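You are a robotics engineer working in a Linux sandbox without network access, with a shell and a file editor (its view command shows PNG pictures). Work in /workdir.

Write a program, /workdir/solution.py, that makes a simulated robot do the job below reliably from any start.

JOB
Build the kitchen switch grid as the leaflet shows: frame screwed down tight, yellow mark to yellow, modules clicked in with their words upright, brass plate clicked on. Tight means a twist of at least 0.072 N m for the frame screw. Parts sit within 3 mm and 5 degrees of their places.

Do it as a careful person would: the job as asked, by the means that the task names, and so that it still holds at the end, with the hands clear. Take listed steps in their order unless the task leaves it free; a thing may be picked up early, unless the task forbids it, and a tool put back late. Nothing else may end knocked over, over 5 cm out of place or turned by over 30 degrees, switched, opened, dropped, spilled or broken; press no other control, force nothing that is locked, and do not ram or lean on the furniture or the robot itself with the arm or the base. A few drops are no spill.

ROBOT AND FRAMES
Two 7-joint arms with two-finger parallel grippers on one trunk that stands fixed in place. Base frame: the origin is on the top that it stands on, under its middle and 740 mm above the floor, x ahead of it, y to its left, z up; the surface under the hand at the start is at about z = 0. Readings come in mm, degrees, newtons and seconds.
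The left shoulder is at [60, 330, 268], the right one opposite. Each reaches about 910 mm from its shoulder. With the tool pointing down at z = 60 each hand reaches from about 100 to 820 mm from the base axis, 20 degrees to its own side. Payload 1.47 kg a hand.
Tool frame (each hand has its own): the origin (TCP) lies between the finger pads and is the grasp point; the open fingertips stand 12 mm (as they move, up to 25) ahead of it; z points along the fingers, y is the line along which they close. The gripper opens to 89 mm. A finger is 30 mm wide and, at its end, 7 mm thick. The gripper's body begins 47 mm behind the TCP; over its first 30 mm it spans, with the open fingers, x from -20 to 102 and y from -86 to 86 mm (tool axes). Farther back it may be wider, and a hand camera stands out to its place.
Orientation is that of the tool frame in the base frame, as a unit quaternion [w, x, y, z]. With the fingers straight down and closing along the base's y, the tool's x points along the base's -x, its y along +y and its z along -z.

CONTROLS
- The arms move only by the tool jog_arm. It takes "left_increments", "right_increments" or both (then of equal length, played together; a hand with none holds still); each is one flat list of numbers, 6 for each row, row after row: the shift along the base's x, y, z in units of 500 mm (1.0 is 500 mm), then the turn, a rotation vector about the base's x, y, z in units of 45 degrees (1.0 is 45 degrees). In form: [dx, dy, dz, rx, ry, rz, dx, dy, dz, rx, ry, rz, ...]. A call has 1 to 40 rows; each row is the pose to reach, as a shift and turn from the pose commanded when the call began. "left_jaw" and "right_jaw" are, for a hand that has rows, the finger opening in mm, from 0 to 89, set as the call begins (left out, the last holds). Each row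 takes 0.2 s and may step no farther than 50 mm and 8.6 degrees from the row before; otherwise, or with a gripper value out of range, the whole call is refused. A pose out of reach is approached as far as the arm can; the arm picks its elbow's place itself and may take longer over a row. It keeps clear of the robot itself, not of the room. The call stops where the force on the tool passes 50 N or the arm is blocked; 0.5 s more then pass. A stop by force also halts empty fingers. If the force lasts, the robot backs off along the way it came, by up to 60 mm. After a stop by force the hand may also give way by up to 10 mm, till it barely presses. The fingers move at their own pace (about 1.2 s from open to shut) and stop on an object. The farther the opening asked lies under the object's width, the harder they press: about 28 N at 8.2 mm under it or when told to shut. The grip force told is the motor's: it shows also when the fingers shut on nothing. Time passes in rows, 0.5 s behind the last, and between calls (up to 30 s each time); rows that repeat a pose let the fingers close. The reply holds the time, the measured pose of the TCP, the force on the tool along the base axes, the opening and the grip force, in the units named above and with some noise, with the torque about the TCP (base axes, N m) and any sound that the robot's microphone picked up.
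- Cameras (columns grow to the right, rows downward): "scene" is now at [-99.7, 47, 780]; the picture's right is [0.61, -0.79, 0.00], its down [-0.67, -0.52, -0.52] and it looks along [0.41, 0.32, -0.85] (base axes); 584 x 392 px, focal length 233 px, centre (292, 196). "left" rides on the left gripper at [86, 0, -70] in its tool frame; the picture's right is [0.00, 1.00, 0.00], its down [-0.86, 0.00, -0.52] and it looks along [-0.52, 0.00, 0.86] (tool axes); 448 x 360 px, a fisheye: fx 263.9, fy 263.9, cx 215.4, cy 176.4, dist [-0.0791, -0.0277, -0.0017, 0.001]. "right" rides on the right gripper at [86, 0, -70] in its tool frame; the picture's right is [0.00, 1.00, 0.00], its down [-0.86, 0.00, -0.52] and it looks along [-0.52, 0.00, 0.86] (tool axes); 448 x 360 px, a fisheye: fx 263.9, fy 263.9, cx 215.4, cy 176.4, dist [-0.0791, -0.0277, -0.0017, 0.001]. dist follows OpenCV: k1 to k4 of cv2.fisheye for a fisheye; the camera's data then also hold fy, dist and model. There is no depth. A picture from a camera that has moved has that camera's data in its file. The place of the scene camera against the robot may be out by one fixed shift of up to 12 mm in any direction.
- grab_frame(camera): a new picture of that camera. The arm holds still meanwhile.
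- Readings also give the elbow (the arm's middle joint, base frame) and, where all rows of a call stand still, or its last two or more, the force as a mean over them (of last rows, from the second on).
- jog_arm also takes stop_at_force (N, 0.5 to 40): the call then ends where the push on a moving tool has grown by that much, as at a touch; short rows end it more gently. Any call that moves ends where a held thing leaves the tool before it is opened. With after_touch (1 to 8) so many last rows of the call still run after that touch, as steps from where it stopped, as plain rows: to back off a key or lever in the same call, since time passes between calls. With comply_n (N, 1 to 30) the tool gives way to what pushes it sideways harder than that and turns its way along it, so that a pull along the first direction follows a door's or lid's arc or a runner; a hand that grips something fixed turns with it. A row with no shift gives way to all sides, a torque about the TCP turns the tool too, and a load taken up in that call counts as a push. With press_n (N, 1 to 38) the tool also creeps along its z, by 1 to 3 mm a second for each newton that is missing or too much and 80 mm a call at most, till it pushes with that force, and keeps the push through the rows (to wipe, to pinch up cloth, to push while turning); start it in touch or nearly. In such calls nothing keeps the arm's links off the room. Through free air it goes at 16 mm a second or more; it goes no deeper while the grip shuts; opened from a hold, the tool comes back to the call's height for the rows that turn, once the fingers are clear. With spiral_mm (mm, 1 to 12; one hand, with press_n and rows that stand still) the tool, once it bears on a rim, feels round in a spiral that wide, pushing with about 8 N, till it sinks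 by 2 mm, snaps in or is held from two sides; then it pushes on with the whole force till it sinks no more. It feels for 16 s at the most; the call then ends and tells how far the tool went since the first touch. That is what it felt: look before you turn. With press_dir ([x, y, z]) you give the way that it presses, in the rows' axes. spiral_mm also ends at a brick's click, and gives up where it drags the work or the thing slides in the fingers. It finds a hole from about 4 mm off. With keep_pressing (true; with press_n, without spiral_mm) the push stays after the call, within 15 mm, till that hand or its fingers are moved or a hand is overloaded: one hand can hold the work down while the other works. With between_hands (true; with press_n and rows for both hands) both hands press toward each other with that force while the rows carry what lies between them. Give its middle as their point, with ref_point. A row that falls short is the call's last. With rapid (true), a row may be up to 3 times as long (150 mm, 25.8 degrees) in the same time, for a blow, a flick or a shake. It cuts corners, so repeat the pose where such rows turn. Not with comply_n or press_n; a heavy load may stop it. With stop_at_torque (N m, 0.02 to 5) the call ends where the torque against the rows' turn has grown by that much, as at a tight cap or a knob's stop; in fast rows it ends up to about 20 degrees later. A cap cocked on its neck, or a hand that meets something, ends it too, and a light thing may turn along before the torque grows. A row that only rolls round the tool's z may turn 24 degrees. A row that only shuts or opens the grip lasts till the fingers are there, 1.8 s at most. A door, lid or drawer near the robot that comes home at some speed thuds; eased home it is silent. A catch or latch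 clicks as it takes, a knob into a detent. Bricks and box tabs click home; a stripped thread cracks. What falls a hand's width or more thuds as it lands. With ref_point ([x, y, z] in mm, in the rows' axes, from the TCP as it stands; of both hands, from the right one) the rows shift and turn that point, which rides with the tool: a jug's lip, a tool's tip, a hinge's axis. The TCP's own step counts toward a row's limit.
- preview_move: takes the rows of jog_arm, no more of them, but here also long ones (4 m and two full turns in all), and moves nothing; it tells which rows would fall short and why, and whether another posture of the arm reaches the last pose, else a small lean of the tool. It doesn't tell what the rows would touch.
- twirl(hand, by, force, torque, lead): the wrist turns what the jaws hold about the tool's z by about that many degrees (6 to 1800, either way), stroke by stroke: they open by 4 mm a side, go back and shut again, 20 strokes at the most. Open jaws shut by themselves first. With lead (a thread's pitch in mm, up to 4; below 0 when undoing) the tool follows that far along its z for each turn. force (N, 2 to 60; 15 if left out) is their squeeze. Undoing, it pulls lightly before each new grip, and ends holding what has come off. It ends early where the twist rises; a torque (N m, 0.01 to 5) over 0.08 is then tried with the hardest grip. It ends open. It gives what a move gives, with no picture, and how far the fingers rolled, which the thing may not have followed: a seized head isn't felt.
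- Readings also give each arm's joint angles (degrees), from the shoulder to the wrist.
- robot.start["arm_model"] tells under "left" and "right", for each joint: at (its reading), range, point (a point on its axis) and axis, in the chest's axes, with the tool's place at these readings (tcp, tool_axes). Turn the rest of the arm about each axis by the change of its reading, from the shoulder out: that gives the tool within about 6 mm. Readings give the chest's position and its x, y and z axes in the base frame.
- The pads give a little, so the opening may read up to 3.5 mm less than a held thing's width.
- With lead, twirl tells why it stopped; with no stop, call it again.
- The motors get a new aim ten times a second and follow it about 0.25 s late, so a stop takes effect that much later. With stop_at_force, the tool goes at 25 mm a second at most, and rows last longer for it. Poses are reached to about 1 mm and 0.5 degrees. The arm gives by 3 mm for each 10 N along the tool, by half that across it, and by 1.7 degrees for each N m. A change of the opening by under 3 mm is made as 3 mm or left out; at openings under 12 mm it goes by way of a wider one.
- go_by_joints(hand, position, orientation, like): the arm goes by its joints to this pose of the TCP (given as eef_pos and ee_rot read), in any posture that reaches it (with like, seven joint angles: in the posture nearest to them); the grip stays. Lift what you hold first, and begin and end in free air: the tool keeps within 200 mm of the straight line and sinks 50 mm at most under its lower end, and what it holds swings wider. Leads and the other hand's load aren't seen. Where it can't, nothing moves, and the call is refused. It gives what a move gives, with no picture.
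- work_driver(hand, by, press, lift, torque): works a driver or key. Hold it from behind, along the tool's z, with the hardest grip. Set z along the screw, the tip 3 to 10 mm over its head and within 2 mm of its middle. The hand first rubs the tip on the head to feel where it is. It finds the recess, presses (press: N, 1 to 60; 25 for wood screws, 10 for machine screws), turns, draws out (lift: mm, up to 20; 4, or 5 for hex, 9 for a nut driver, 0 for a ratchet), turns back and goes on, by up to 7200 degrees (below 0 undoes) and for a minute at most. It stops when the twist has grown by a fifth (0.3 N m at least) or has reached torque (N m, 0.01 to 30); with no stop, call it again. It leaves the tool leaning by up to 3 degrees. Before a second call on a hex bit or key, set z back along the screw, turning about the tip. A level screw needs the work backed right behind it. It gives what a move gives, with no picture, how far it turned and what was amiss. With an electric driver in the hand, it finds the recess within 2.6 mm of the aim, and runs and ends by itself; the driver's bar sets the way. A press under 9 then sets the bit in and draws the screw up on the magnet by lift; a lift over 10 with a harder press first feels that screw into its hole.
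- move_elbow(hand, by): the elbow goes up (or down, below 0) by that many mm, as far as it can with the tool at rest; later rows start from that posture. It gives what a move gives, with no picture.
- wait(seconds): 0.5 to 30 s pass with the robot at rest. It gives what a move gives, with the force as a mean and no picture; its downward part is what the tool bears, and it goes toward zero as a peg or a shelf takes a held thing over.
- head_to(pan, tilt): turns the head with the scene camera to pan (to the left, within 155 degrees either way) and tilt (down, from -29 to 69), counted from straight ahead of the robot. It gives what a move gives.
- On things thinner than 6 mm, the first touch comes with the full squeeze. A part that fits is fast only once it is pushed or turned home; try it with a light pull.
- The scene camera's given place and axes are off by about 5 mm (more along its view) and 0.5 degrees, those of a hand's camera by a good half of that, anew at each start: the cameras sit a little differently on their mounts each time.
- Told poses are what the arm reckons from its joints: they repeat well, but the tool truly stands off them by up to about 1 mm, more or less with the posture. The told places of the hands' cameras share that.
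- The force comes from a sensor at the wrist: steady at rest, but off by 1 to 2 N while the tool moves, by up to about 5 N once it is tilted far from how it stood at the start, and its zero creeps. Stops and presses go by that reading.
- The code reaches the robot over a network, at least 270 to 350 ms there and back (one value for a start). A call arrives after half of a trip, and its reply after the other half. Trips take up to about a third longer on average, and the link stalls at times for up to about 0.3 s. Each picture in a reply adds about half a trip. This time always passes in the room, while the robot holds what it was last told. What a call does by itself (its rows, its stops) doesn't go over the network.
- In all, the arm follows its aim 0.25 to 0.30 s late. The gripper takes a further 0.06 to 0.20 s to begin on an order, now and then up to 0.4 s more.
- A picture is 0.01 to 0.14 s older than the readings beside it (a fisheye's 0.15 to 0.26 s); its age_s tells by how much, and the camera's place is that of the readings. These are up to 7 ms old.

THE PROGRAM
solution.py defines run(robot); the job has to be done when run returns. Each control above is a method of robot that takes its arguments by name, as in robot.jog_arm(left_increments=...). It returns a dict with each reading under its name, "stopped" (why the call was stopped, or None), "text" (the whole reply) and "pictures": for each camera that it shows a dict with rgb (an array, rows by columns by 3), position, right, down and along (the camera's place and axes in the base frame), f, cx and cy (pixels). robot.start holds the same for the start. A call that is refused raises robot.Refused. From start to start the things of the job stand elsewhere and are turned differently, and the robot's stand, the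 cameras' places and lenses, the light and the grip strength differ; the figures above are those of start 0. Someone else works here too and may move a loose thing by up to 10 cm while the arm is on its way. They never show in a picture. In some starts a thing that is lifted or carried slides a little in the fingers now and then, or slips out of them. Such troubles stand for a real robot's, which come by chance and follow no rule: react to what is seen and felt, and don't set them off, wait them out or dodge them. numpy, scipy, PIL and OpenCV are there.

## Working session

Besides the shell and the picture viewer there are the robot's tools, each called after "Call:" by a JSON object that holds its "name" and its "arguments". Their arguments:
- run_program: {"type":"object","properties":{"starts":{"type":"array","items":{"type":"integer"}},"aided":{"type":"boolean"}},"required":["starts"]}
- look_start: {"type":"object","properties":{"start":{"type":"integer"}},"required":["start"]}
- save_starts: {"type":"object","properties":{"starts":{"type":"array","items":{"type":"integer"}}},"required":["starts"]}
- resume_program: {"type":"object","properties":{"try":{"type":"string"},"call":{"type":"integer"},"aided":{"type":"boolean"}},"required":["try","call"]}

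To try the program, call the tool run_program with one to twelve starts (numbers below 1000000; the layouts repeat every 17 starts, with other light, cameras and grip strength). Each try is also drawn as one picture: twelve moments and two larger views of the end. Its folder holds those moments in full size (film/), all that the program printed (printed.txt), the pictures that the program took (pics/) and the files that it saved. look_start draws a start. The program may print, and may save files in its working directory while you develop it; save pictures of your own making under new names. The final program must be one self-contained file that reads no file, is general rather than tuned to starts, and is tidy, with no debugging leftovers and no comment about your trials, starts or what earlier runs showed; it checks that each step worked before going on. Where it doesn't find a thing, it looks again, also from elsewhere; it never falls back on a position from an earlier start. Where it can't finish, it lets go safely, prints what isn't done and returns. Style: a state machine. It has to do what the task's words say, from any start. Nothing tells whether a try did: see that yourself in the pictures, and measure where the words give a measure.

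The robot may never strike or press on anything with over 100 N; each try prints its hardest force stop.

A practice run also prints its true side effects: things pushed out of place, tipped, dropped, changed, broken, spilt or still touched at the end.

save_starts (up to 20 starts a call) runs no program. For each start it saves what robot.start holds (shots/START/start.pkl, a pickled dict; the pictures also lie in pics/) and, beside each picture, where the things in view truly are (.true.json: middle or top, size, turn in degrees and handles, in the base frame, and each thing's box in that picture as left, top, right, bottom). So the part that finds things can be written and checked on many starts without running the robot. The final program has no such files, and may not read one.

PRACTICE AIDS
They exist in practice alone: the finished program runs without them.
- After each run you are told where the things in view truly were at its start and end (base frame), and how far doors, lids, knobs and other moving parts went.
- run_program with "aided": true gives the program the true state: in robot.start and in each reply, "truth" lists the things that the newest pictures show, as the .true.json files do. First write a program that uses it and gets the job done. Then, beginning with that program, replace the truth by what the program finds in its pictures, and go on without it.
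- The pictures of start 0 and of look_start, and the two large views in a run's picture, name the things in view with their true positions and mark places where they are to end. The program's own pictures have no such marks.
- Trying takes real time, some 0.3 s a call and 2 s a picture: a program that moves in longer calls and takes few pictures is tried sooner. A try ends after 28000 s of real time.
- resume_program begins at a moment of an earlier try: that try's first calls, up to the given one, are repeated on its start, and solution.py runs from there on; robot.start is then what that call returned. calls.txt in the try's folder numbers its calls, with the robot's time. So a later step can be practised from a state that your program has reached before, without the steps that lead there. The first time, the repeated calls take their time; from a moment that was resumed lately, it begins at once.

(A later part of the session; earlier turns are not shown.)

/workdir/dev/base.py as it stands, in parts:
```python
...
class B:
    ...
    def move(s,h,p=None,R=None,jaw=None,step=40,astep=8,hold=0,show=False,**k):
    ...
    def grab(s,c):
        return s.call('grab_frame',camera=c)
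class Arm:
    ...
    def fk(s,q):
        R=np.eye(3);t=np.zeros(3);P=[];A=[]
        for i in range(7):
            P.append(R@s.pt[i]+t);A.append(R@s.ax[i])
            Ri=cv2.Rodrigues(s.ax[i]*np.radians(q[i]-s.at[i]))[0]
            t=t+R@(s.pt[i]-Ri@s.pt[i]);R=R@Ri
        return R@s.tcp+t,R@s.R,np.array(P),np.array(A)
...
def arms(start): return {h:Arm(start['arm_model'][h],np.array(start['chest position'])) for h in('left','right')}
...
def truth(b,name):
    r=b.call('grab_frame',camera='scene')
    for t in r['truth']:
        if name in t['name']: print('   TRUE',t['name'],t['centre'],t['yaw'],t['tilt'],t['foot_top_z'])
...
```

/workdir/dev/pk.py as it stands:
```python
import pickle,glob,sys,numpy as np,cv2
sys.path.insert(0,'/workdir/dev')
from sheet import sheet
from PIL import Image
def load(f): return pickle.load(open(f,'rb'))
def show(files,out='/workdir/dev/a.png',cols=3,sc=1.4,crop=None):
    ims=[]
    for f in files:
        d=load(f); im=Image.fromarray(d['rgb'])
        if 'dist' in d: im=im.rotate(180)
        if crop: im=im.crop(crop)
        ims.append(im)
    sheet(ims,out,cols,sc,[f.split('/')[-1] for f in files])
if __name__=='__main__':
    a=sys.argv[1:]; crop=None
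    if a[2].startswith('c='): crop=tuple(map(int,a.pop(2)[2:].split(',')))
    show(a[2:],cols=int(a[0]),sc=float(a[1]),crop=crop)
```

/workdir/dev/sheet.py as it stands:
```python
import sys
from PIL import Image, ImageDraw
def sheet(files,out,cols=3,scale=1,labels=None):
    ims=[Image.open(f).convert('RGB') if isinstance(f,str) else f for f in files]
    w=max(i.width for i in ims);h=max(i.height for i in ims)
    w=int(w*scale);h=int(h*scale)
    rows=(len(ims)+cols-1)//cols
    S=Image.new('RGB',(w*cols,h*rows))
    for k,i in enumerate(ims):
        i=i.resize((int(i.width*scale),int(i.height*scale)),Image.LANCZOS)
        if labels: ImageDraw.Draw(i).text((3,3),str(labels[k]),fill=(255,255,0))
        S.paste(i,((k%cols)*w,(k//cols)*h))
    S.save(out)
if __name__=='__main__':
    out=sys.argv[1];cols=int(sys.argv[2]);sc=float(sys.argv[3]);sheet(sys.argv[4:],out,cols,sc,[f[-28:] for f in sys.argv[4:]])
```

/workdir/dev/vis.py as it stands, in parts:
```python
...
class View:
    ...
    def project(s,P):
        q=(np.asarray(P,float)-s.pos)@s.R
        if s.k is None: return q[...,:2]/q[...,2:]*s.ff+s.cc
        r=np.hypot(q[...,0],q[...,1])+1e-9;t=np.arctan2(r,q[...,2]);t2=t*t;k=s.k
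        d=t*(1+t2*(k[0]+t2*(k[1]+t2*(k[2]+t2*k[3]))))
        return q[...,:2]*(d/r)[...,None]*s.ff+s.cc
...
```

```bash
cd /workdir/dev && python3 pk.py 4 1.0 ../runs/021_start1/*.pkl; cut -c1-700 ../runs/021_start1/printed.txt | head -24
```

```text
1  l [340.2, 49.6, 109.7] [-0.3 -0.4 -0.3] F [-0.3, -0.2, 0.1] T [0.03, -0.03, 0.01] w 0.0 21.6  
2 touch l [340.4, 50.4, 97.5] [-0.1  0.4 12.5] F [-0.9, 0.1, 0.2] T [0.07, 0.0, 0.01] w 0.0 20.9 stopped in row 9 (left hand): the force on the tool changed by as much 
3 p20 l [340.7, 49.9, 97.4] [ 0.3 -0.5 -0.1] F [-9.3, 7.4, 21.1] T [0.26, -0.11, 0.1] w 0.0 21.3  
   TRUE brass cover plate [341.0, 49.0, 68.0] -90.0 0 [63.0, 72.0]
5 p36 l [340.8, 49.5, 97.1] [ 0.1 -0.4 -0.3] F [-16.5, 13.4, 37.5] T [0.35, -0.2, 0.23] w 0.0 21.5  
   TRUE brass cover plate [341.0, 49.0, 68.0] -90.0 0 [63.0, 72.0]
7 up l [340.9, 49.7, 97.5] [  0.1   0.2 -14.6] F [-1.9, 1.1, 3.2] T [0.06, -0.02, 0.03] w 0.0 22.5  
8 up l [340.2, 50.1, 176.5] [-0.7  0.4 -1. ] F [-0.3, -0.5, -0.5] T [0.09, -0.02, 0.0] w 0.0 21.0  
11  l [340.4, 50.0, 176.4] [-0.5  0.3 -1.1] F [-0.2, -0.3, -0.2] T [0.06, -0.02, 0.0] w 88.8 0.0  
12 goj left [330 300 250] [329.6, 300.6, 250.6] like [   6.  -41.   -0.  148.   -0.   73. -174.] got [   7.  -42.   -1.  148.   -0.   73. -173.] None 513.9
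13  r [339.5, -130.3, 230.5] [-0.5 -0.2  0.3] F [-0.5, 0.7, 1.1] T [-0.19, -0.08, -0.05] w 88.8 0.0  
14 goj right [ 230 -100  150] [230.9, -100.1, 149.6] like [ 46. -11.  -1. 141.  11.  73.  20.] got [ 47. -11.  -1. 141.  10.  73.  20.] None 517.5
15 goj right [200 -20 110] [200.2, -19.0, 110.2] like [ 57.  -7.  -1. 146.  23.  52.  50.] got [ 50.  -7.   6. 146.  24.  53.  49.] None 519.2
17 goj right [  70 -130  150] [70.4, -129.8, 150.1] like [ 96. -35.   1. 160.  -9.  73. -24.] got [ 94. -35.   4. 160.  -8.  73. -25.] None 522.3
PV [65, -45, 24] {'stopped': None, 'text': "right hand would fall short: row 1 (row 1: the arm would meet the robot's body; short by 66.0 mm and 63.0 degrees; no clear posture reaches the last pose from here)"} ['stopped', 'text', 'right hand would fall short', 'truth', 'pictures']
PV [65, -45, 24] {'stopped': None, 'text': "right hand would fall short: row 1 (row 1: the arm would meet the robot's body; short by 130.0 mm and 24.0 degrees; no clear posture reaches the last pose from here; it does with the tool turned by [-5.0, 30.0, 0.0] degrees about the base axes)"} ['stopped', 'text', 'right hand would fall short', 'truth', 'pictures']
PV [65, -45, 24] {'stopped': None, 'text': "right hand would fall short: row 1 (row 1: the arm would meet the robot's body; short by 52.0 mm and 55.0 degrees; another posture of the arm reaches the last pose)"} ['stopped', 'text', 'right hand would fall short', 'truth', 'pictures']
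PV [20, -60, 24] {'stopped': None, 'text': "right hand would fall short: row 1 (row 1: the arm would meet the robot's body; short by 80.0 mm and 76.0 degrees; no clear posture reaches the last pose from here; it does with the tool turned by [21.0, -21.0, 0.0] degrees about the base axes)"} ['stopped', 'text', 'right hand would fall short', 'truth', 'pictures']
19 goj right [ 350 -450  250] [350.6, -450.3, 250.3] like [-22. -32.   0. 142.   0.  69. 158.] got [-22. -32.  -0. 142.   0.  70. 158.] None 528.9
20 goj left [ 200 -150  150] [199.3, -150.5, 149.9] like [ 74.  11.  -0. 117.  -0.  52.  70.] got [ 71.  11.   3. 117.  -1.  52.  70.] None 534.7
PV [139, -233, 26] {'stopped': None, 'text': 'left hand would fall short: row 1 (row 1: the arm would meet the other arm; short by 70.0 mm and 0.0 degrees; no clear posture reaches the last pose from here)'} ['stopped', 'text', 'left hand would fall short', 'truth', 'pictures']
PV [139, -233, 26] {'stopped': None, 'text': 'left hand would fall short: row 1 (row 1: the arm would meet the other arm; short by 72.0 mm and 81.0 degrees; no clear posture reaches the last pose from here)'} ['stopped', 'text', 'left hand would fall short', 'truth', 'pictures']
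21  l [170.7, -189.1, 149.4] [31.7 43.9 -0.6] F [-0.2, -0.2, -0.3] T [0.06, -0.02, 0.0] w 88.8 0.0  ['left hand out of reach, approached as far as the arm can: row 2 (row 2: the arm would meet the other arm; short by 20.0 mm and 0.0 degrees)']
23  l [171.2, -189.9, 148.5] [32.2 43.1 88.5] F [-0.3, -0.3, 0.1] T [0.06, -0.03, 0.01] w 88.8 0.0  ['left hand out of reach, approached as far as the arm can: row 1 (row 1: the arm would meet the other arm; short by 33.0 mm and 0.0 degrees)']
```

View /workdir/dev/a.png

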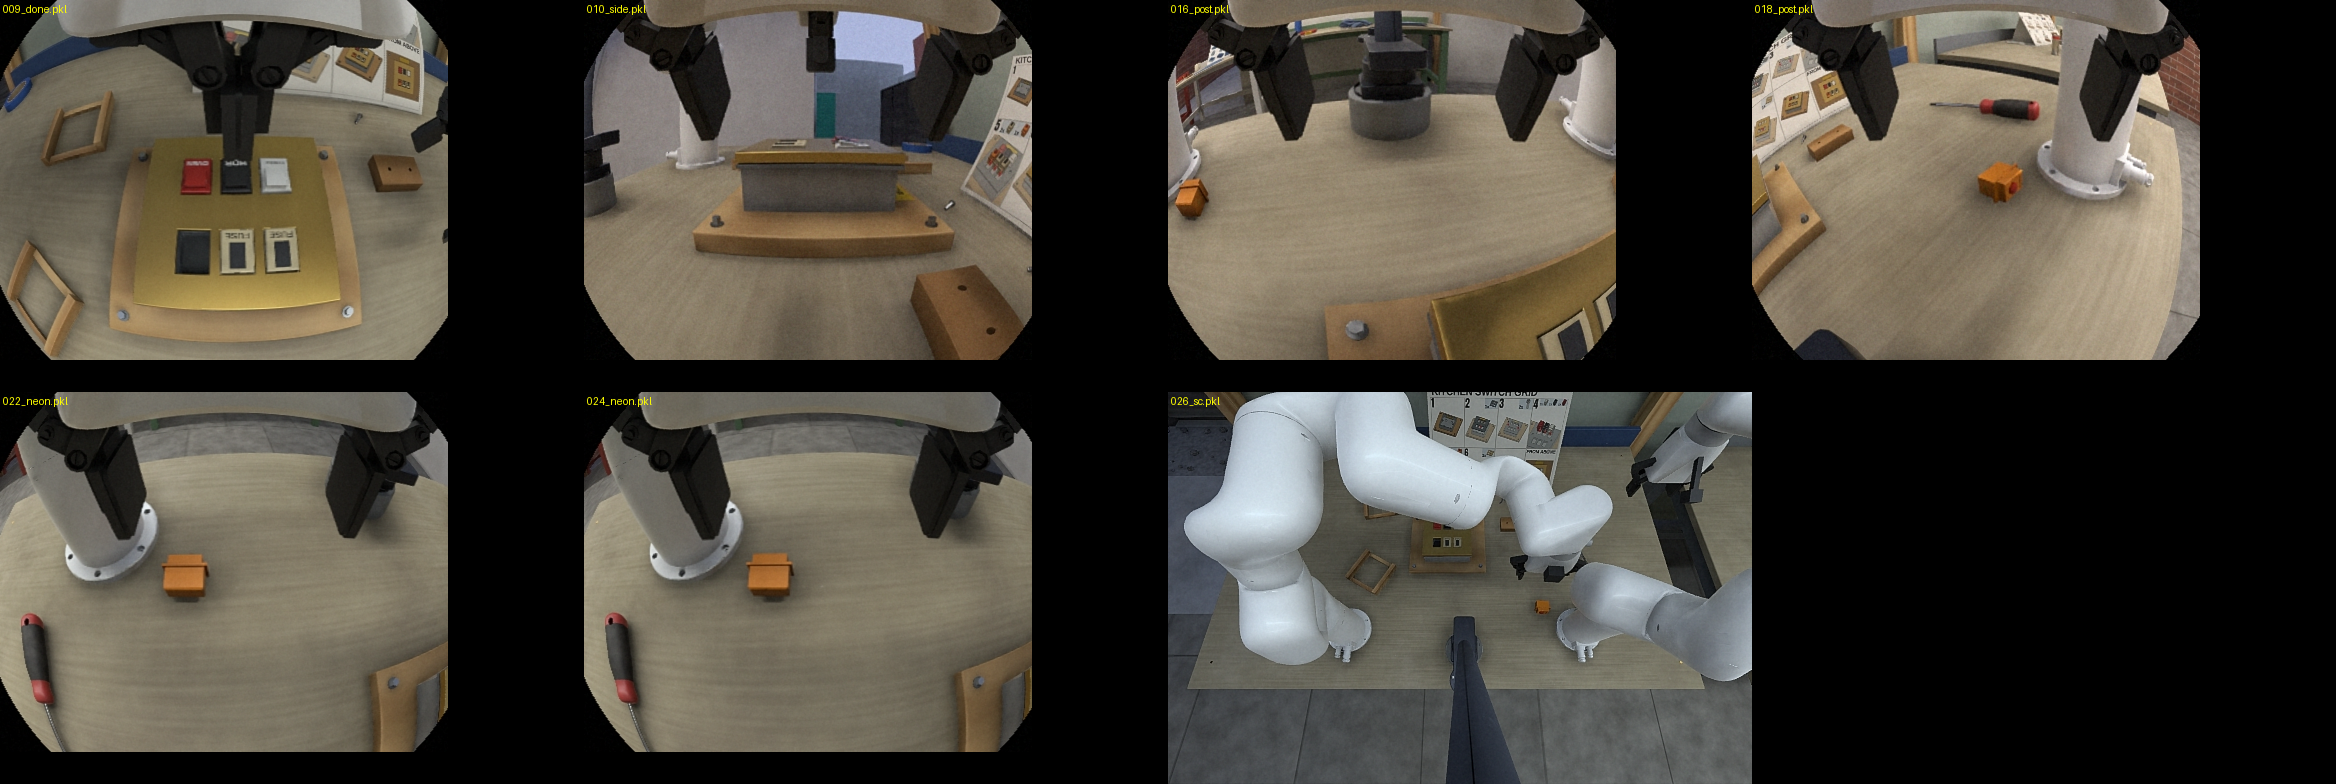

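```bash
cd /workdir/dev && python3 - <<'E'
from vis import *
ims=[]
for f,c in (('020_start1/016_side',(135,45,335,125)),('020_start1/019_side',(135,110,335,190)),('020_start1/025_side',(135,130,335,210)),('021_start1/010_side',(135,120,335,200))):
    im=Image.fromarray(np.uint8(255*(load(f'../runs/{f}.pkl')['rgb']/255.)**.6)).rotate(180).crop(c);ims.append(im)
sheet(ims,'a.png',2,4.5)
import pickle
st=pickle.load(open('../shots/1/start.pkl','rb'));m=st['arm_model']['right'];print(m['range'])
A=arms(st)
for h in A:
    p,R,P,Ax=A[h].fk(np.zeros(7));print(p.round(1),R.round(3),P.round(1),Ax.round(3))
E
```

```text
[[-175.0, 175.0], [-116.0, 118.0], [-175.0, 175.0], [-3.0, 181.0], [-175.0, 175.0], [-95.0, 178.0], [-175.0, 175.0]]
[ -41.1  329.9 1150.2] [[-1.  0.  0.]
 [-0. -1. -0.]
 [ 0. -0.  1.]] [[  60.   329.9  268. ]
 [  60.   329.9  268. ]
 [  60.   329.9  561.1]
 [ 112.5  329.9  561. ]
 [  35.1  329.9  903.5]
 [  35.1  329.9  903.5]
 [ -41.   329.9 1000.4]] [[ 0.  0. -1.]
 [-0.  1.  0.]
 [ 0. -0. -1.]
 [ 0.  1. -0.]
 [ 0. -0. -1.]
 [-0.  1. -0.]
 [-0.  0. -1.]]
[ -41.  -330.1 1150.4] [[-1.  0. -0.]
 [-0. -1.  0.]
 [-0.  0.  1.]] [[  60.  -330.1  268. ]
 [  60.  -330.1  268. ]
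 [  60.  -330.1  561.1]
 [ 112.5 -330.1  561.1]
 [  35.  -330.1  903.6]
 [  35.  -330.1  903.6]
 [ -41.  -330.1 1000.6]] [[ 0.  0.  1.]
 [-0.  1.  0.]
 [-0.  0.  1.]
 [-0.  1.  0.]
 [ 0.  0.  1.]
 [ 0.  1.  0.]
 [-0.  0.  1.]]
```

View /workdir/dev/a.png

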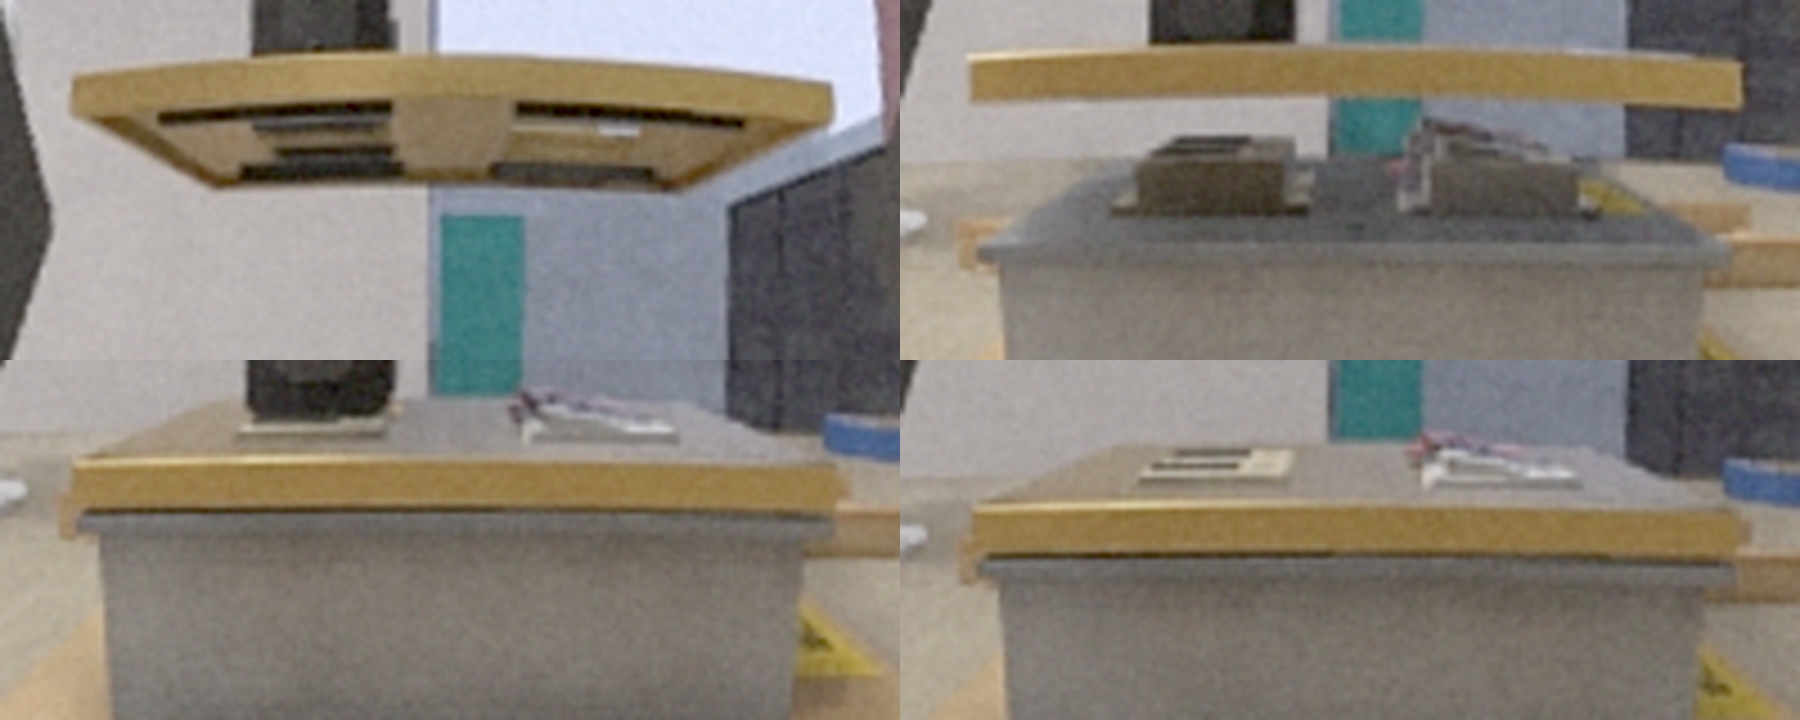

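```bash
cd /workdir && cat > dev/e15.py <<'E'
def run(robot):
    b=B(robot);h='left'
    b.move(h,[340.5,50,110],jaw=0,hold=6)
    for i,j in ((1,1),(-1,-1),(1,-1),(-1,1)):
        p=np.array([340.5+40*i,49.5+58*j,108])
        b.move(h,p);b.move(h,p)
        b.move(h,d=[0,0,-25],step=3,stop_at_force=3,tag='touch')
        b.move(h,hold=5,press_n=15,comply_n=3,tag='p15')
        b.move(h,hold=6,press_n=34,comply_n=3,tag='p34');truth(b,'brass');b.grab('right','side')
        b.move(h,d=[0,0,30],step=5,tag='up')
        b.move(h,p,tag='up')
E
cat dev/base.py dev/e15.py > solution.py
```

```text
(no output)
```

Call:
{"name": "resume_program", "arguments": {"try": "020_start1", "call": 234, "aided": true}}

```text
start 1: the program ran to its end; ended at 551 s after 37 calls; force stops 0; side effects: none; picture: runs/022_start1/film.png
truly, at the start (base frame, mm): grid frame middle [241.0, 287.0, 28.0], turned -120.0 degrees; frame screw middle [501.0, 34.0, 3.0], turned -77.0 degrees; frame screw middle [517.0, -137.0, 3.0], turned 74.0 degrees; oven switch middle [350.0, -153.0, 13.0], turned 166.0 degrees; hob switch middle [193.0, -143.0, 13.0], turned 61.0 degrees; fridge switch middle [274.0, -203.0, 13.0], turned 59.0 degrees; neon indicator middle [124.0, -232.0, 13.0], turned -4.0 degrees; fuse module middle [146.0, 70.0, 12.0], turned 107.0 degrees; fuse module middle [163.0, 138.0, 12.0], turned -167.0 degrees; brass cover plate middle [505.0, 286.0, 27.0], turned -80.0 degrees; batten rest middle [505.0, 286.0, 11.0], turned -80.0 degrees; screw block middle [415.0, -165.0, 10.0], turned -90.0 degrees; batten rest middle [241.0, 287.0, 11.0], turned -120.0 degrees; leaflet middle [655.0, -104.0, 133.0], turned -91.0 degrees; cross screwdriver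 middle [266.0, -390.0, 15.0], turned 17.0 degrees
truly, at the end (base frame, mm): grid frame middle [339.0, 51.0, 56.0], turned -90.0 degrees; frame screw middle [501.0, 34.0, 3.0], turned -77.0 degrees; frame screw middle [517.0, -137.0, 3.0], turned 74.0 degrees; oven switch middle [370.0, 82.0, 59.0], turned 90.0 degrees; hob switch middle [371.0, 51.0, 59.0], turned 90.0 degrees; fridge switch middle [371.0, 20.0, 59.0], turned 90.0 degrees; neon indicator middle [124.0, -232.0, 13.0], turned -4.0 degrees; fuse module middle [309.0, 51.0, 58.0], turned 90.0 degrees; fuse module middle [309.0, 20.0, 58.0], turned 90.0 degrees; brass cover plate middle [339.0, 51.0, 68.0], turned -90.0 degrees; screw block middle [415.0, -165.0, 10.0], turned -90.0 degrees; batten rest middle [241.0, 287.0, 11.0], turned -120.0 degrees; batten rest middle [505.0, 286.0, 11.0], turned -80.0 degrees; cross screwdriver middle [266.0, -390.0, 15.0], turned 17.0 degrees; leaflet middle [655.0, -104.0, 133.0], turned -91.0 degrees
 107.6] [ 0.7  0.3 -0.4] F [-0.2, -0.3, -0.2] T [0.06, -0.02, -0.01] w 0.0 20.5  
12  l [300.1, -8.5, 107.7] [-0.4  0.  -0.3] F [-0.3, -0.3, -0.3] T [0.06, -0.03, 0.0] w 0.0 21.5  
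13 touch l [300.3, -8.8, 96.3] [-0.2 -0.3 13.3] F [-0.2, 0.0, 1.0] T [0.06, 0.01, 0.02] w 0.0 22.0 stopped in row 6 (left hand): the force on the tool changed by as much 
14 p15 l [301.2, -9.5, 94.8] [ 0.9 -0.7 -1.5] F [-0.1, 0.7, 12.4] T [0.1, -0.02, 0.03] w 0.0 22.2  
15 p34 l [301.2, -9.3, 94.7] [ 0.   0.2 -0.1] F [-1.9, 2.0, 33.9] T [0.12, 0.18, -0.01] w 0.0 22.2  
   TRUE brass cover plate [340.0, 50.0, 68.0] -89.0 1 [62.0, 73.0]
18 up l [295.6, -1.9, 105.3] [ -5.6   7.4 -19.4] F [-0.1, -0.5, -0.1] T [0.09, -0.01, 0.0] w 0.0 21.2  
19 up l [300.7, -9.2, 108.0] [ 0.2 -0.7  0. ] F [-0.1, -0.4, -0.2] T [0.07, 0.0, 0.01] w 0.0 21.3  
20  l [381.1, -8.8, 107.7] [ 0.6 -0.3 -0.3] F [-0.3, -0.6, 0.2] T [0.08, -0.04, 0.01] w 0.0 21.4  
21  l [380.3, -8.8, 108.0] [-0.2 -0.3  0. ] F [-0.3, -0.3, 0.0] T [0.06, -0.02, 0.0] w 0.0 21.4  
22 touch l [380.9, -9.5, 96.0] [ 0.4 -1.  13. ] F [0.0, -0.4, 0.9] T [0.08, 0.0, 0.01] w 0.0 21.4 stopped in row 7 (left hand): the force on the tool changed by as much 
23 p15 l [381.4, -9.8, 95.2] [ 0.5 -0.3 -0.8] F [-1.0, 0.5, 13.5] T [0.11, 0.01, 0.07] w 0.0 21.9  
24 p34 l [381.0, -9.6, 94.7] [-0.4  0.2 -0.5] F [-2.9, 3.1, 35.3] T [0.18, 0.05, 0.06] w 0.0 22.1  
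   TRUE brass cover plate [340.0, 50.0, 68.0] -90.0 1 [62.0, 73.0]
27 up l [374.1, -3.4, 103.8] [ -6.9   6.2 -20.9] F [-0.1, -0.4, -0.3] T [0.09, -0.01, 0.0] w 0.0 21.3  
28 up l [380.6, -8.0, 108.1] [0.1 0.5 0.1] F [0.0, -0.3, -0.1] T [0.05, 0.01, 0.0] w 0.0 21.4  
29  l [300.9, 107.7, 107.9] [ 0.4  0.2 -0.1] F [-0.4, -0.5, -0.3] T [0.1, -0.05, 0.0] w 0.0 21.2  
30  l [301.1, 107.5, 107.9] [ 0.6  0.  -0.1] F [-0.3, -0.6, -0.3] T [0.09, -0.03, 0.0] w 0.0 20.9  
31 touch l [301.6, 107.3, 96.4] [ 1.1 -0.2 13.4] F [-0.1, -0.8, 1.0] T [0.11, -0.01, 0.01] w 0.0 21.5 stopped in row 6 (left hand): the force on the tool changed by as much 
32 p15 l [301.8, 107.0, 94.7] [ 0.2 -0.3 -1.7] F [-1.9, 0.0, 13.6] T [0.07, -0.15, 0.05] w 0.0 21.9  
33 p34 l [301.7, 107.2, 94.5] [-0.1  0.2 -0.2] F [-1.7, 1.8, 34.7] T [0.14, 0.0, 0.02] w 0.0 21.8  
   TRUE brass cover plate [340.0, 50.0, 68.0] -90.0 1 [62.0, 73.0]
36 up l [294.6, 112.3, 107.3] [ -7.1   5.1 -17.2] F [0.1, -0.5, -0.2] T [0.08, 0.02, 0.0] w 0.0 21.7  
37 up l [301.1, 107.8, 108.0] [0.6 0.3 0. ] F [0.1, -0.7, -0.2] T [0.12, 0.02, 0.0] w 0.0 21.2
```

```bash
cd /workdir/dev && python3 pk.py 2 4.5 c=135,120,335,200 ../runs/022_start1/*.pkl; cut -c1-200 ../runs/022_start1/printed.txt | head -12
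```

```text
1  l [340.6, 49.8, 109.7] [ 0.1 -0.2 -0.3] F [-0.2, -0.1, 0.1] T [0.04, -0.01, 0.01] w 0.0 21.6  
2  l [380.6, 107.8, 107.3] [ 0.1  0.3 -0.7] F [-0.2, -0.2, -0.7] T [0.04, -0.02, 0.0] w 0.0 21.4  
3  l [380.2, 107.7, 108.0] [-0.3  0.2  0. ] F [-0.2, -0.5, -0.1] T [0.1, -0.03, 0.0] w 0.0 20.9  
4 touch l [380.8, 107.4, 95.8] [ 0.3 -0.1 12.8] F [-0.1, -0.5, 1.0] T [0.09, -0.01, 0.01] w 0.0 22.1 stopped in row 6 (left hand): the force on the tool changed by as much 
5 p15 l [381.1, 107.0, 94.9] [ 0.3 -0.4 -0.9] F [-1.6, 0.6, 13.5] T [0.07, 0.15, 0.0] w 0.0 22.3  
6 p34 l [381.2, 107.1, 94.6] [ 0.1  0.1 -0.3] F [-3.3, 1.7, 34.7] T [0.1, 0.23, 0.01] w 0.0 21.7  
   TRUE brass cover plate [341.0, 49.0, 68.0] -90.0 1 [62.0, 73.0]
9 up l [374.6, 111.9, 105.6] [ -6.6   4.8 -19. ] F [-0.1, -0.5, -0.2] T [0.08, 0.0, -0.01] w 0.0 21.3  
10 up l [380.4, 107.8, 107.8] [-0.1  0.3 -0.2] F [-0.1, -0.4, -0.1] T [0.07, 0.0, 0.0] w 0.0 20.9  
11  l [301.2, -8.2, 107.6] [ 0.7  0.3 -0.4] F [-0.2, -0.3, -0.2] T [0.06, -0.02, -0.01] w 0.0 20.5  
12  l [300.1, -8.5, 107.7] [-0.4  0.  -0.3] F [-0.3, -0.3, -0.3] T [0.06, -0.03, 0.0] w 0.0 21.5  
13 touch l [300.3, -8.8, 96.3] [-0.2 -0.3 13.3] F [-0.2, 0.0, 1.0] T [0.06, 0.01, 0.02] w 0.0 22.0 stopped in row 6 (left hand): the force on the tool changed by as much 
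```

View /workdir/dev/a.png

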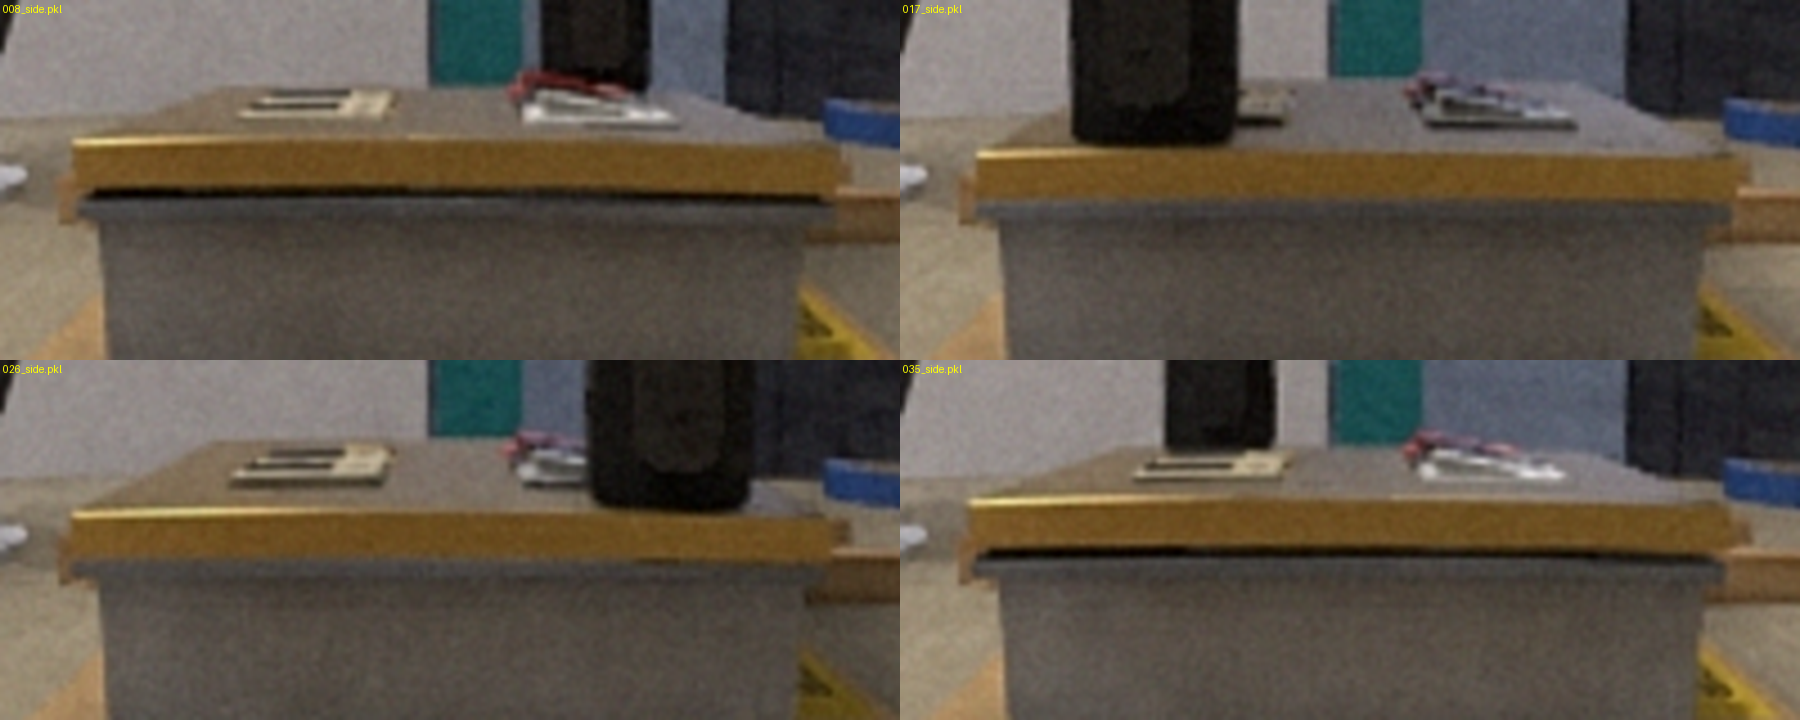

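```bash
cd /workdir && cat > dev/e15.py <<'E'
def run(robot):
    b=B(robot);h='left'
    b.move(h,[340.5,50,108],jaw=0,hold=6)
    b.move(h,d=[0,0,-25],step=3,stop_at_force=3,tag='touch')
    b.move(h,hold=5,press_n=15,comply_n=2,tag='p15')
    r=b.move(h,hold=12,press_n=38,comply_n=2,tag='p38');truth(b,'brass');b.grab('right','side')
    b.move(h,d=[0,0,30],step=5,tag='up')
    b.move(h,[340.5,50,108])
    b.move(h,d=[0,0,-25],step=3,stop_at_force=3,tag='touch')
    b.move(h,d=[0,0,-40],step=2,comply_n=2,tag='push');truth(b,'brass');b.grab('right','side')
    b.move(h,d=[0,0,30],step=5,tag='up');truth(b,'brass');b.grab('right','side')
E
cat dev/base.py dev/e15.py > solution.py
```

```text
(no output)
```

Call:
{"name": "resume_program", "arguments": {"try": "020_start1", "call": 234, "aided": true}}

```text
start 1: the program ran to its end; ended at 519 s after 15 calls; force stops 1, the hardest at 52 N; side effects: none; picture: runs/023_start1/film.png
truly, at the start (base frame, mm): grid frame middle [241.0, 287.0, 28.0], turned -120.0 degrees; frame screw middle [501.0, 34.0, 3.0], turned -77.0 degrees; frame screw middle [517.0, -137.0, 3.0], turned 74.0 degrees; oven switch middle [350.0, -153.0, 13.0], turned 166.0 degrees; hob switch middle [193.0, -143.0, 13.0], turned 61.0 degrees; fridge switch middle [274.0, -203.0, 13.0], turned 59.0 degrees; neon indicator middle [124.0, -232.0, 13.0], turned -4.0 degrees; fuse module middle [146.0, 70.0, 12.0], turned 107.0 degrees; fuse module middle [163.0, 138.0, 12.0], turned -167.0 degrees; brass cover plate middle [505.0, 286.0, 27.0], turned -80.0 degrees; batten rest middle [505.0, 286.0, 11.0], turned -80.0 degrees; screw block middle [415.0, -165.0, 10.0], turned -90.0 degrees; batten rest middle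 [241.0, 287.0, 11.0], turned -120.0 degrees; leaflet middle [655.0, -104.0, 133.0], turned -91.0 degrees; cross screwdriver middle [266.0, -390.0, 15.0], turned 17.0 degrees
truly, at the end (base frame, mm): grid frame middle [339.0, 51.0, 56.0], turned -90.0 degrees; frame screw middle [501.0, 34.0, 3.0], turned -77.0 degrees; frame screw middle [517.0, -137.0, 3.0], turned 74.0 degrees; oven switch middle [371.0, 82.0, 59.0], turned 90.0 degrees; hob switch middle [371.0, 51.0, 59.0], turned 90.0 degrees; fridge switch middle [371.0, 20.0, 59.0], turned 90.0 degrees; neon indicator middle [124.0, -232.0, 13.0], turned -4.0 degrees; fuse module middle [308.0, 51.0, 58.0], turned 91.0 degrees; fuse module middle [309.0, 20.0, 58.0], turned 90.0 degrees; brass cover plate middle [339.0, 51.0, 67.0], turned -90.0 degrees; screw block middle [415.0, -165.0, 10.0], turned -90.0 degrees; batten rest middle [241.0, 287.0, 11.0], turned -120.0 degrees; cross screwdriver middle [266.0, -390.0, 15.0], turned 17.0 degrees; leaflet middle [655.0, -104.0, 133.0], turned -91.0 degrees; batten rest middle [505.0, 286.0, 11.0], turned -80.0 degrees
1  l [340.1, 49.4, 107.7] [-0.4 -0.6 -0.3] F [-0.2, -0.1, -0.1] T [0.02, -0.02, 0.01] w 0.0 21.6  
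2 touch l [340.4, 49.8, 97.4] [-0.1 -0.2 14.4] F [-0.3, -0.2, 0.3] T [0.09, 0.02, 0.01] w 0.0 22.2 stopped in row 6 (left hand): the force on the tool changed by as much 
3 p15 l [340.2, 49.8, 95.7] [-0.2  0.  -1.7] F [-1.2, -0.1, 14.0] T [0.13, 0.2, 0.01] w 0.0 21.3  
4 p38 l [340.4, 49.5, 94.3] [ 0.2 -0.3 -1.4] F [-0.7, -0.3, 37.1] T [0.05, -0.01, -0.01] w 0.0 22.0  ['heard: snap']
   TRUE brass cover plate [341.0, 49.0, 67.0] -90.0 0 [62.0, 71.0]
7 up l [331.4, 57.2, 102.4] [ -9.    7.7 -21.9] F [-0.1, -0.6, 0.0] T [0.1, 0.0, 0.0] w 0.0 21.4  
8  l [340.6, 51.0, 107.5] [ 0.1  1.  -0.5] F [-0.2, -0.4, -0.1] T [0.08, -0.02, 0.0] w 0.0 20.9  
9 touch l [341.2, 50.2, 98.8] [ 0.7  0.2 15.8] F [-0.5, -0.2, 0.6] T [0.08, -0.01, 0.01] w 0.0 21.5 stopped in row 5 (left hand): the force on the tool changed by as much 
10 push l [340.5, 49.4, 98.5] [-0.7 -0.8 39.7] F [-2.0, 1.4, 3.5] T [0.07, 0.0, 0.01] w 0.0 20.9 stopped in row 18 (left hand): the force on the tool passed its limit  ['stops so far: 1, the hardest at 52 N']
   TRUE brass cover plate [339.0, 51.0, 67.0] -90.0 0 [62.0, 71.0]
13 up l [341.1, 48.8, 127.8] [ 0.6 -0.6 -0.7] F [0.0, -0.4, -0.5] T [0.08, 0.01, 0.0] w 0.0 21.9  ['stops so far: 1, the hardest at 52 N']
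   TRUE brass cover plate [339.0, 51.0, 67.0] -90.0 0 [62.0, 71.0]
```

```bash
mkdir -p /workdir/src && cd /workdir/src && cat > s00_head.py <<'E'
"""Builds the kitchen switch grid: frame, two screws, six modules, brass plate.

Screws, modules and the driver lie on their sides, so one hand picks each up and hands it
to the other, which takes it end-on and fits it from above.  Lengths are in mm, angles in
degrees.  The box frame has x along a row of modules and y toward the yellow mark.
"""
import itertools
import re

import cv2
import numpy as np
from scipy.optimize import least_squares
from scipy.spatial.transform import Rotation

HANDS = ('left', 'right')
OTHER = {'left': 'right', 'right': 'left'}
X, Y, Z = np.eye(3)


class Trouble(Exception):
    """A step did not work out; the state machine decides what to do about it."""


# ---------------------------------------------------------------- poses (4 x 4 matrices)

def unit(v):
    v = np.asarray(v, float)
    return v / (np.linalg.norm(v, axis=-1, keepdims=True) + 1e-12)


def pose(position=(0, 0, 0), axes=None):
    T = np.eye(4)
    T[:3, 3] = position
    if axes is not None:
        T[:3, :3] = axes
    return T


def shift(x=0.0, y=0.0, z=0.0):
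    return pose((x, y, z))


def turn(axis, degrees):
    return pose(axes=cv2.Rodrigues(unit(axis) * np.radians(degrees))[0])


def flat(x, y, yaw, z=0.0):
    return shift(x, y, z) @ turn(Z, yaw)


def inverse(T):
    return pose(-T[:3, :3].T @ T[:3, 3], T[:3, :3].T)


def apply(T, points):
    return np.asarray(points, float) @ T[:3, :3].T + T[:3, 3]


def heading(v):
    return float(np.degrees(np.arctan2(v[1], v[0])))


def wrap(degrees, period=360.0):
    return (degrees + period / 2) % period - period / 2


def turn_between(A, B):
    """Rotation vector in degrees, about the base axes, that takes pose A to pose B."""
    return np.degrees(Rotation.from_matrix(B[:3, :3] @ A[:3, :3].T).as_rotvec())


def apart(A, B):
    return np.linalg.norm(A[:3, 3] - B[:3, 3]), np.linalg.norm(turn_between(A, B))


def down(position, yaw, tilt=0.0):
    """Tool pointing down with its camera looking along yaw; tilt leans the fingers that way."""
    return flat(*position[:2], yaw, position[2]) @ turn(Y, 180 - tilt)


def span(low, high, step):
    return np.arange(low, high + step / 2, step)
E
cat > s10_arm.py <<'E'


# ---------------------------------------------------------------- the robot's own shape

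def chain(link, a, b, radius, count):
    return [(link, *p, radius) for p in np.linspace(a, b, count)]


# Balls (link, x, y, z, radius) that fill an arm standing straight up on its foot.
ARM_BALLS = np.array(
    chain(0, (0, 0, 20), (0, 0, 140), 50, 4) + chain(1, (0, 5, 180), (0, 25, 230), 50, 2)
    + chain(1, (0, 30, 268), (0, 62, 268), 52, 2) + chain(2, (0, -20, 268), (0, -20, 310), 48, 2)
    + chain(2, (0, -5, 350), (0, 0, 460), 48, 4) + chain(3, (10, 0, 500), (52, 0, 561), 48, 3)
    + chain(4, (52, -40, 561), (52, -70, 561), 46, 2) + chain(4, (25, -50, 610), (-25, 0, 700), 44, 4)
    + chain(5, (-25, 0, 740), (-25, 0, 780), 42, 2) + chain(5, (-25, -20, 820), (-25, -45, 903), 36, 4)
    + chain(6, (-25, 10, 903), (-25, 45, 903), 38, 2) + chain(6, (-101, 0, 890), (-101, 0, 980), 42, 4))


def finger_reach(opening):
    """How far the fingertips stand ahead of the TCP."""
    return float(np.interp(opening, (0, 20, 34, 45, 60, 75, 89), (23.6, 24.4, 24, 22.8, 20.2, 16.5, 11.4)))


def hand_balls(opening):
    """Balls (x, y, z, radius) in the tool frame that fill the gripper and its camera."""
    tip, half = finger_reach(opening), opening / 2
    balls = [(0, y, z, r) for y, z, r in ((0, -135, 42), (-18, -112, 38), (18, -112, 38), (0, -75, 26),
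                                          (-32, -78, 26), (32, -78, 26))]
    balls += [(86, 0, -70, 21), (70, 0, -100, 14), (50, 0, -125, 14)]
    for side in (-1, 1):
        balls += [(x, side * (half + 3.5), tip - 3.5, 3.5) for x in (-11.5, -6, 0, 6, 11.5)]
        balls += [(x, side * (half + 5.5), tip - z, 5.5) for x in (-9.5, 0, 9.5) for z in (14, 25, 36)]
        balls += [(x, side * (half + out), tip - z, 12) for x in (-6, 6)
                  for out, z in ((14, 50), (28, 60), (26 - half / 4, 80))]
    return np.array(balls, float)


POST_BALLS = np.array([(0, 0, 15, 48), (0, 0, 55, 38), (38, 0, 95, 27), (0, 0, 100, 30)]
                      + [(*p, 26) for p in np.linspace((0, 0, 130), (-150, 0, 760), 18)], float)


class Arm:
    """Kinematics of one arm, for many postures at once."""

    def __init__(self, model, chest):
        self.limits = np.array(model['range'], float)
        self.points = np.array(model['point']) + chest
        self.axes = unit(model['axis'])
        self.tool = pose(np.array(model['tcp']) + chest,
                         Rotation.from_matrix(np.transpose(model['tool_axes'])).as_matrix())
        upright = self.links(-np.array([model['at']], float))[0]
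        self.points = np.array([apply(T, p) for T, p in zip(upright, self.points)])
        self.axes = np.array([T[:3, :3] @ a for T, a in zip(upright, self.axes)])
        self.tool = upright[7] @ self.tool
        self.foot = self.points[0] * (1, 1, 0)
        self.sense = np.sign(self.axes.sum(1))

    def links(self, q):
        """Motion of the foot and the seven links away from the upright posture."""
        a = np.radians(q)[..., None, None]
        K = np.cross(np.eye(3), self.axes[:, None, :])
        R = np.eye(3) + np.sin(a) * K + (1 - np.cos(a)) * (K @ K)
        T = np.tile(np.eye(4), (len(q), 8, 1, 1))
        T[:, 1:, :3, :3] = R
        T[:, 1:, :3, 3] = self.points - np.einsum('njab,jb->nja', R, self.points)
        for j in range(2, 8):
            T[:, j] = T[:, j - 1] @ T[:, j]
        return T

    def tcp(self, q):
        return self.links(np.array([q], float))[0, 7] @ self.tool

    def solve(self, goals, start=None, swing=0.0):
        """Joint angles for the tool poses, and which of them are reached within the limits."""
        goals = np.asarray(goals)
        if start is None:
            out = goals[:, :3, 3] - 200 * goals[:, :3, 2] - self.foot
            q = np.tile([0, -15, swing, 130, 0, 65, 0.0], (len(goals), 1))
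            q[:, 0] = np.degrees(np.arctan2(out[:, 1], out[:, 0])) * self.sense[0] - 0.8 * swing
            now = self.links(q)[:, 7] @ self.tool
            x = np.einsum('nab,na->nb', now[:, :3, :3], goals[:, :3, 0])
            q[:, 6] = np.degrees(np.arctan2(x[:, 1], x[:, 0])) * self.sense[6]
        else:
            q = np.array(np.broadcast_to(start, (len(goals), 7)), float)
        for _ in range(22):
            T = self.links(q)
            now = T[:, 7] @ self.tool
            axes = np.einsum('njab,jb->nja', T[:, :7, :3, :3], self.axes)
            points = np.einsum('njab,jb->nja', T[:, :7, :3, :3], self.points) + T[:, :7, :3, 3]
            twist = Rotation.from_matrix(goals[:, :3, :3] @ now[:, :3, :3].transpose(0, 2, 1)).as_rotvec()
            error = np.c_[goals[:, :3, 3] - now[:, :3, 3], 200 * twist]
            J = np.concatenate([np.cross(axes, now[:, None, :3, 3] - points), 200 * axes], 2)
            J[:, 2] = 0
            step = J @ np.linalg.solve(J.transpose(0, 2, 1) @ J + 60 * np.eye(6), error[..., None])
            step = np.degrees(step[..., 0])
            q += step / np.maximum(1, np.abs(step).max(1, keepdims=True) / 25)
            q[:, 1::2] = np.clip(q[:, 1::2], self.limits[1::2, 0] + (3, 28, 3), self.limits[1::2, 1] - 3)
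        if start is None:
            q[:, ::2] = wrap(q[:, ::2])
        return q, (np.linalg.norm(error, axis=1) < 0.7) & (np.abs(q[:, ::2]) < 168).all(1)

    def balls(self, q, opening, load=None):
        """Centres, radii and link numbers of the balls of arm, gripper (7) and load (8)."""
        T = self.links(np.atleast_2d(q))
        hand = hand_balls(opening)
        link = np.r_[ARM_BALLS[:, 0], [7] * len(hand)]
        if load is not None:
            hand, link = np.r_[hand, load], np.r_[link, [8] * len(load)]
        centres = np.r_[ARM_BALLS[:, 1:4] + self.foot, apply(self.tool, hand[:, :3])]
        T = T[:, np.minimum(link, 7).astype(int)]
        centres = np.einsum('nkab,kb->nka', T[..., :3, :3], centres) + T[..., :3, 3]
        return centres, np.r_[ARM_BALLS[:, 4], hand[:, 3]], link
E
cd ../dev && cat > lib.py <<'E'
import glob,sys,pickle,json
sys.path.insert(0,'/workdir/dev')
for _f in sorted(glob.glob('/workdir/src/s*.py')): exec(compile(open(_f).read(),_f,'exec'))
from PIL import Image
from sheet import sheet
def load(f): return pickle.load(open(f,'rb'))
np.set_printoptions(precision=2,suppress=True,linewidth=170)
E
cat > t5.py <<'E'
from lib import *
import vis
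st=load('../shots/1/start.pkl');ARM={h:Arm(st['arm_model'][h],np.array(st['chest position'])) for h in HANDS}
def ov(p,rd,hs=HANDS,sc=2,rot=False):
    v=vis.View(p);im=cv2.resize(v.rgb,None,fx=sc,fy=sc,interpolation=cv2.INTER_CUBIC)
    L=[(POST_BALLS[:,:3],POST_BALLS[:,3],[9]*len(POST_BALLS))]
    for h in hs:
        c,r,l=ARM[h].balls(rd[h+'_joint angles'],rd[h+'_grip_width']);L.append((c[0],r,l))
    for C,Rr,Lk in L:
        for c,r,l in zip(C,Rr,Lk):
            d=unit(c-v.pos)
            if d@v.R[:,2]<.4 or np.linalg.norm(c-v.pos)<r*2: continue
            u=unit(np.cross(d,Z+.01));w=np.cross(d,u);a=np.linspace(0,6.283,24)[:,None]
            pts=v.project(c+r*(np.cos(a)*u+np.sin(a)*w))
            col=[(255,0,0),(0,200,0),(0,0,255),(255,0,255),(0,200,200),(255,128,0),(128,0,255),(255,255,0),(0,0,0),(255,0,0)][int(l)]
            cv2.polylines(im,[np.int32((pts+.5)*sc)],True,col,1,cv2.LINE_AA)
    im=Image.fromarray(im);return im.rotate(180) if rot else im
if __name__=='__main__':
    ims=[]
    for s in (0,7):
        t=load(f'../shots/{s}/start.pkl');ims.append(ov(t['pictures']['scene'],t,sc=1.6))
    d=load('../runs/021_start1/026_sc.pkl');ims.append(ov(d,d['read'],sc=1.6))
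    for f,h in (('018_start1/013_Boven','right'),('021_start1/016_post','left'),('020_start1/016_side','left')):
        d=load(f'../runs/{f}.pkl');ims.append(ov(d,d['read'],[h],rot=True,sc=1.75))
    sheet(ims,'a.png',2)
E
python3 t5.py
```

```text
(no output)
```

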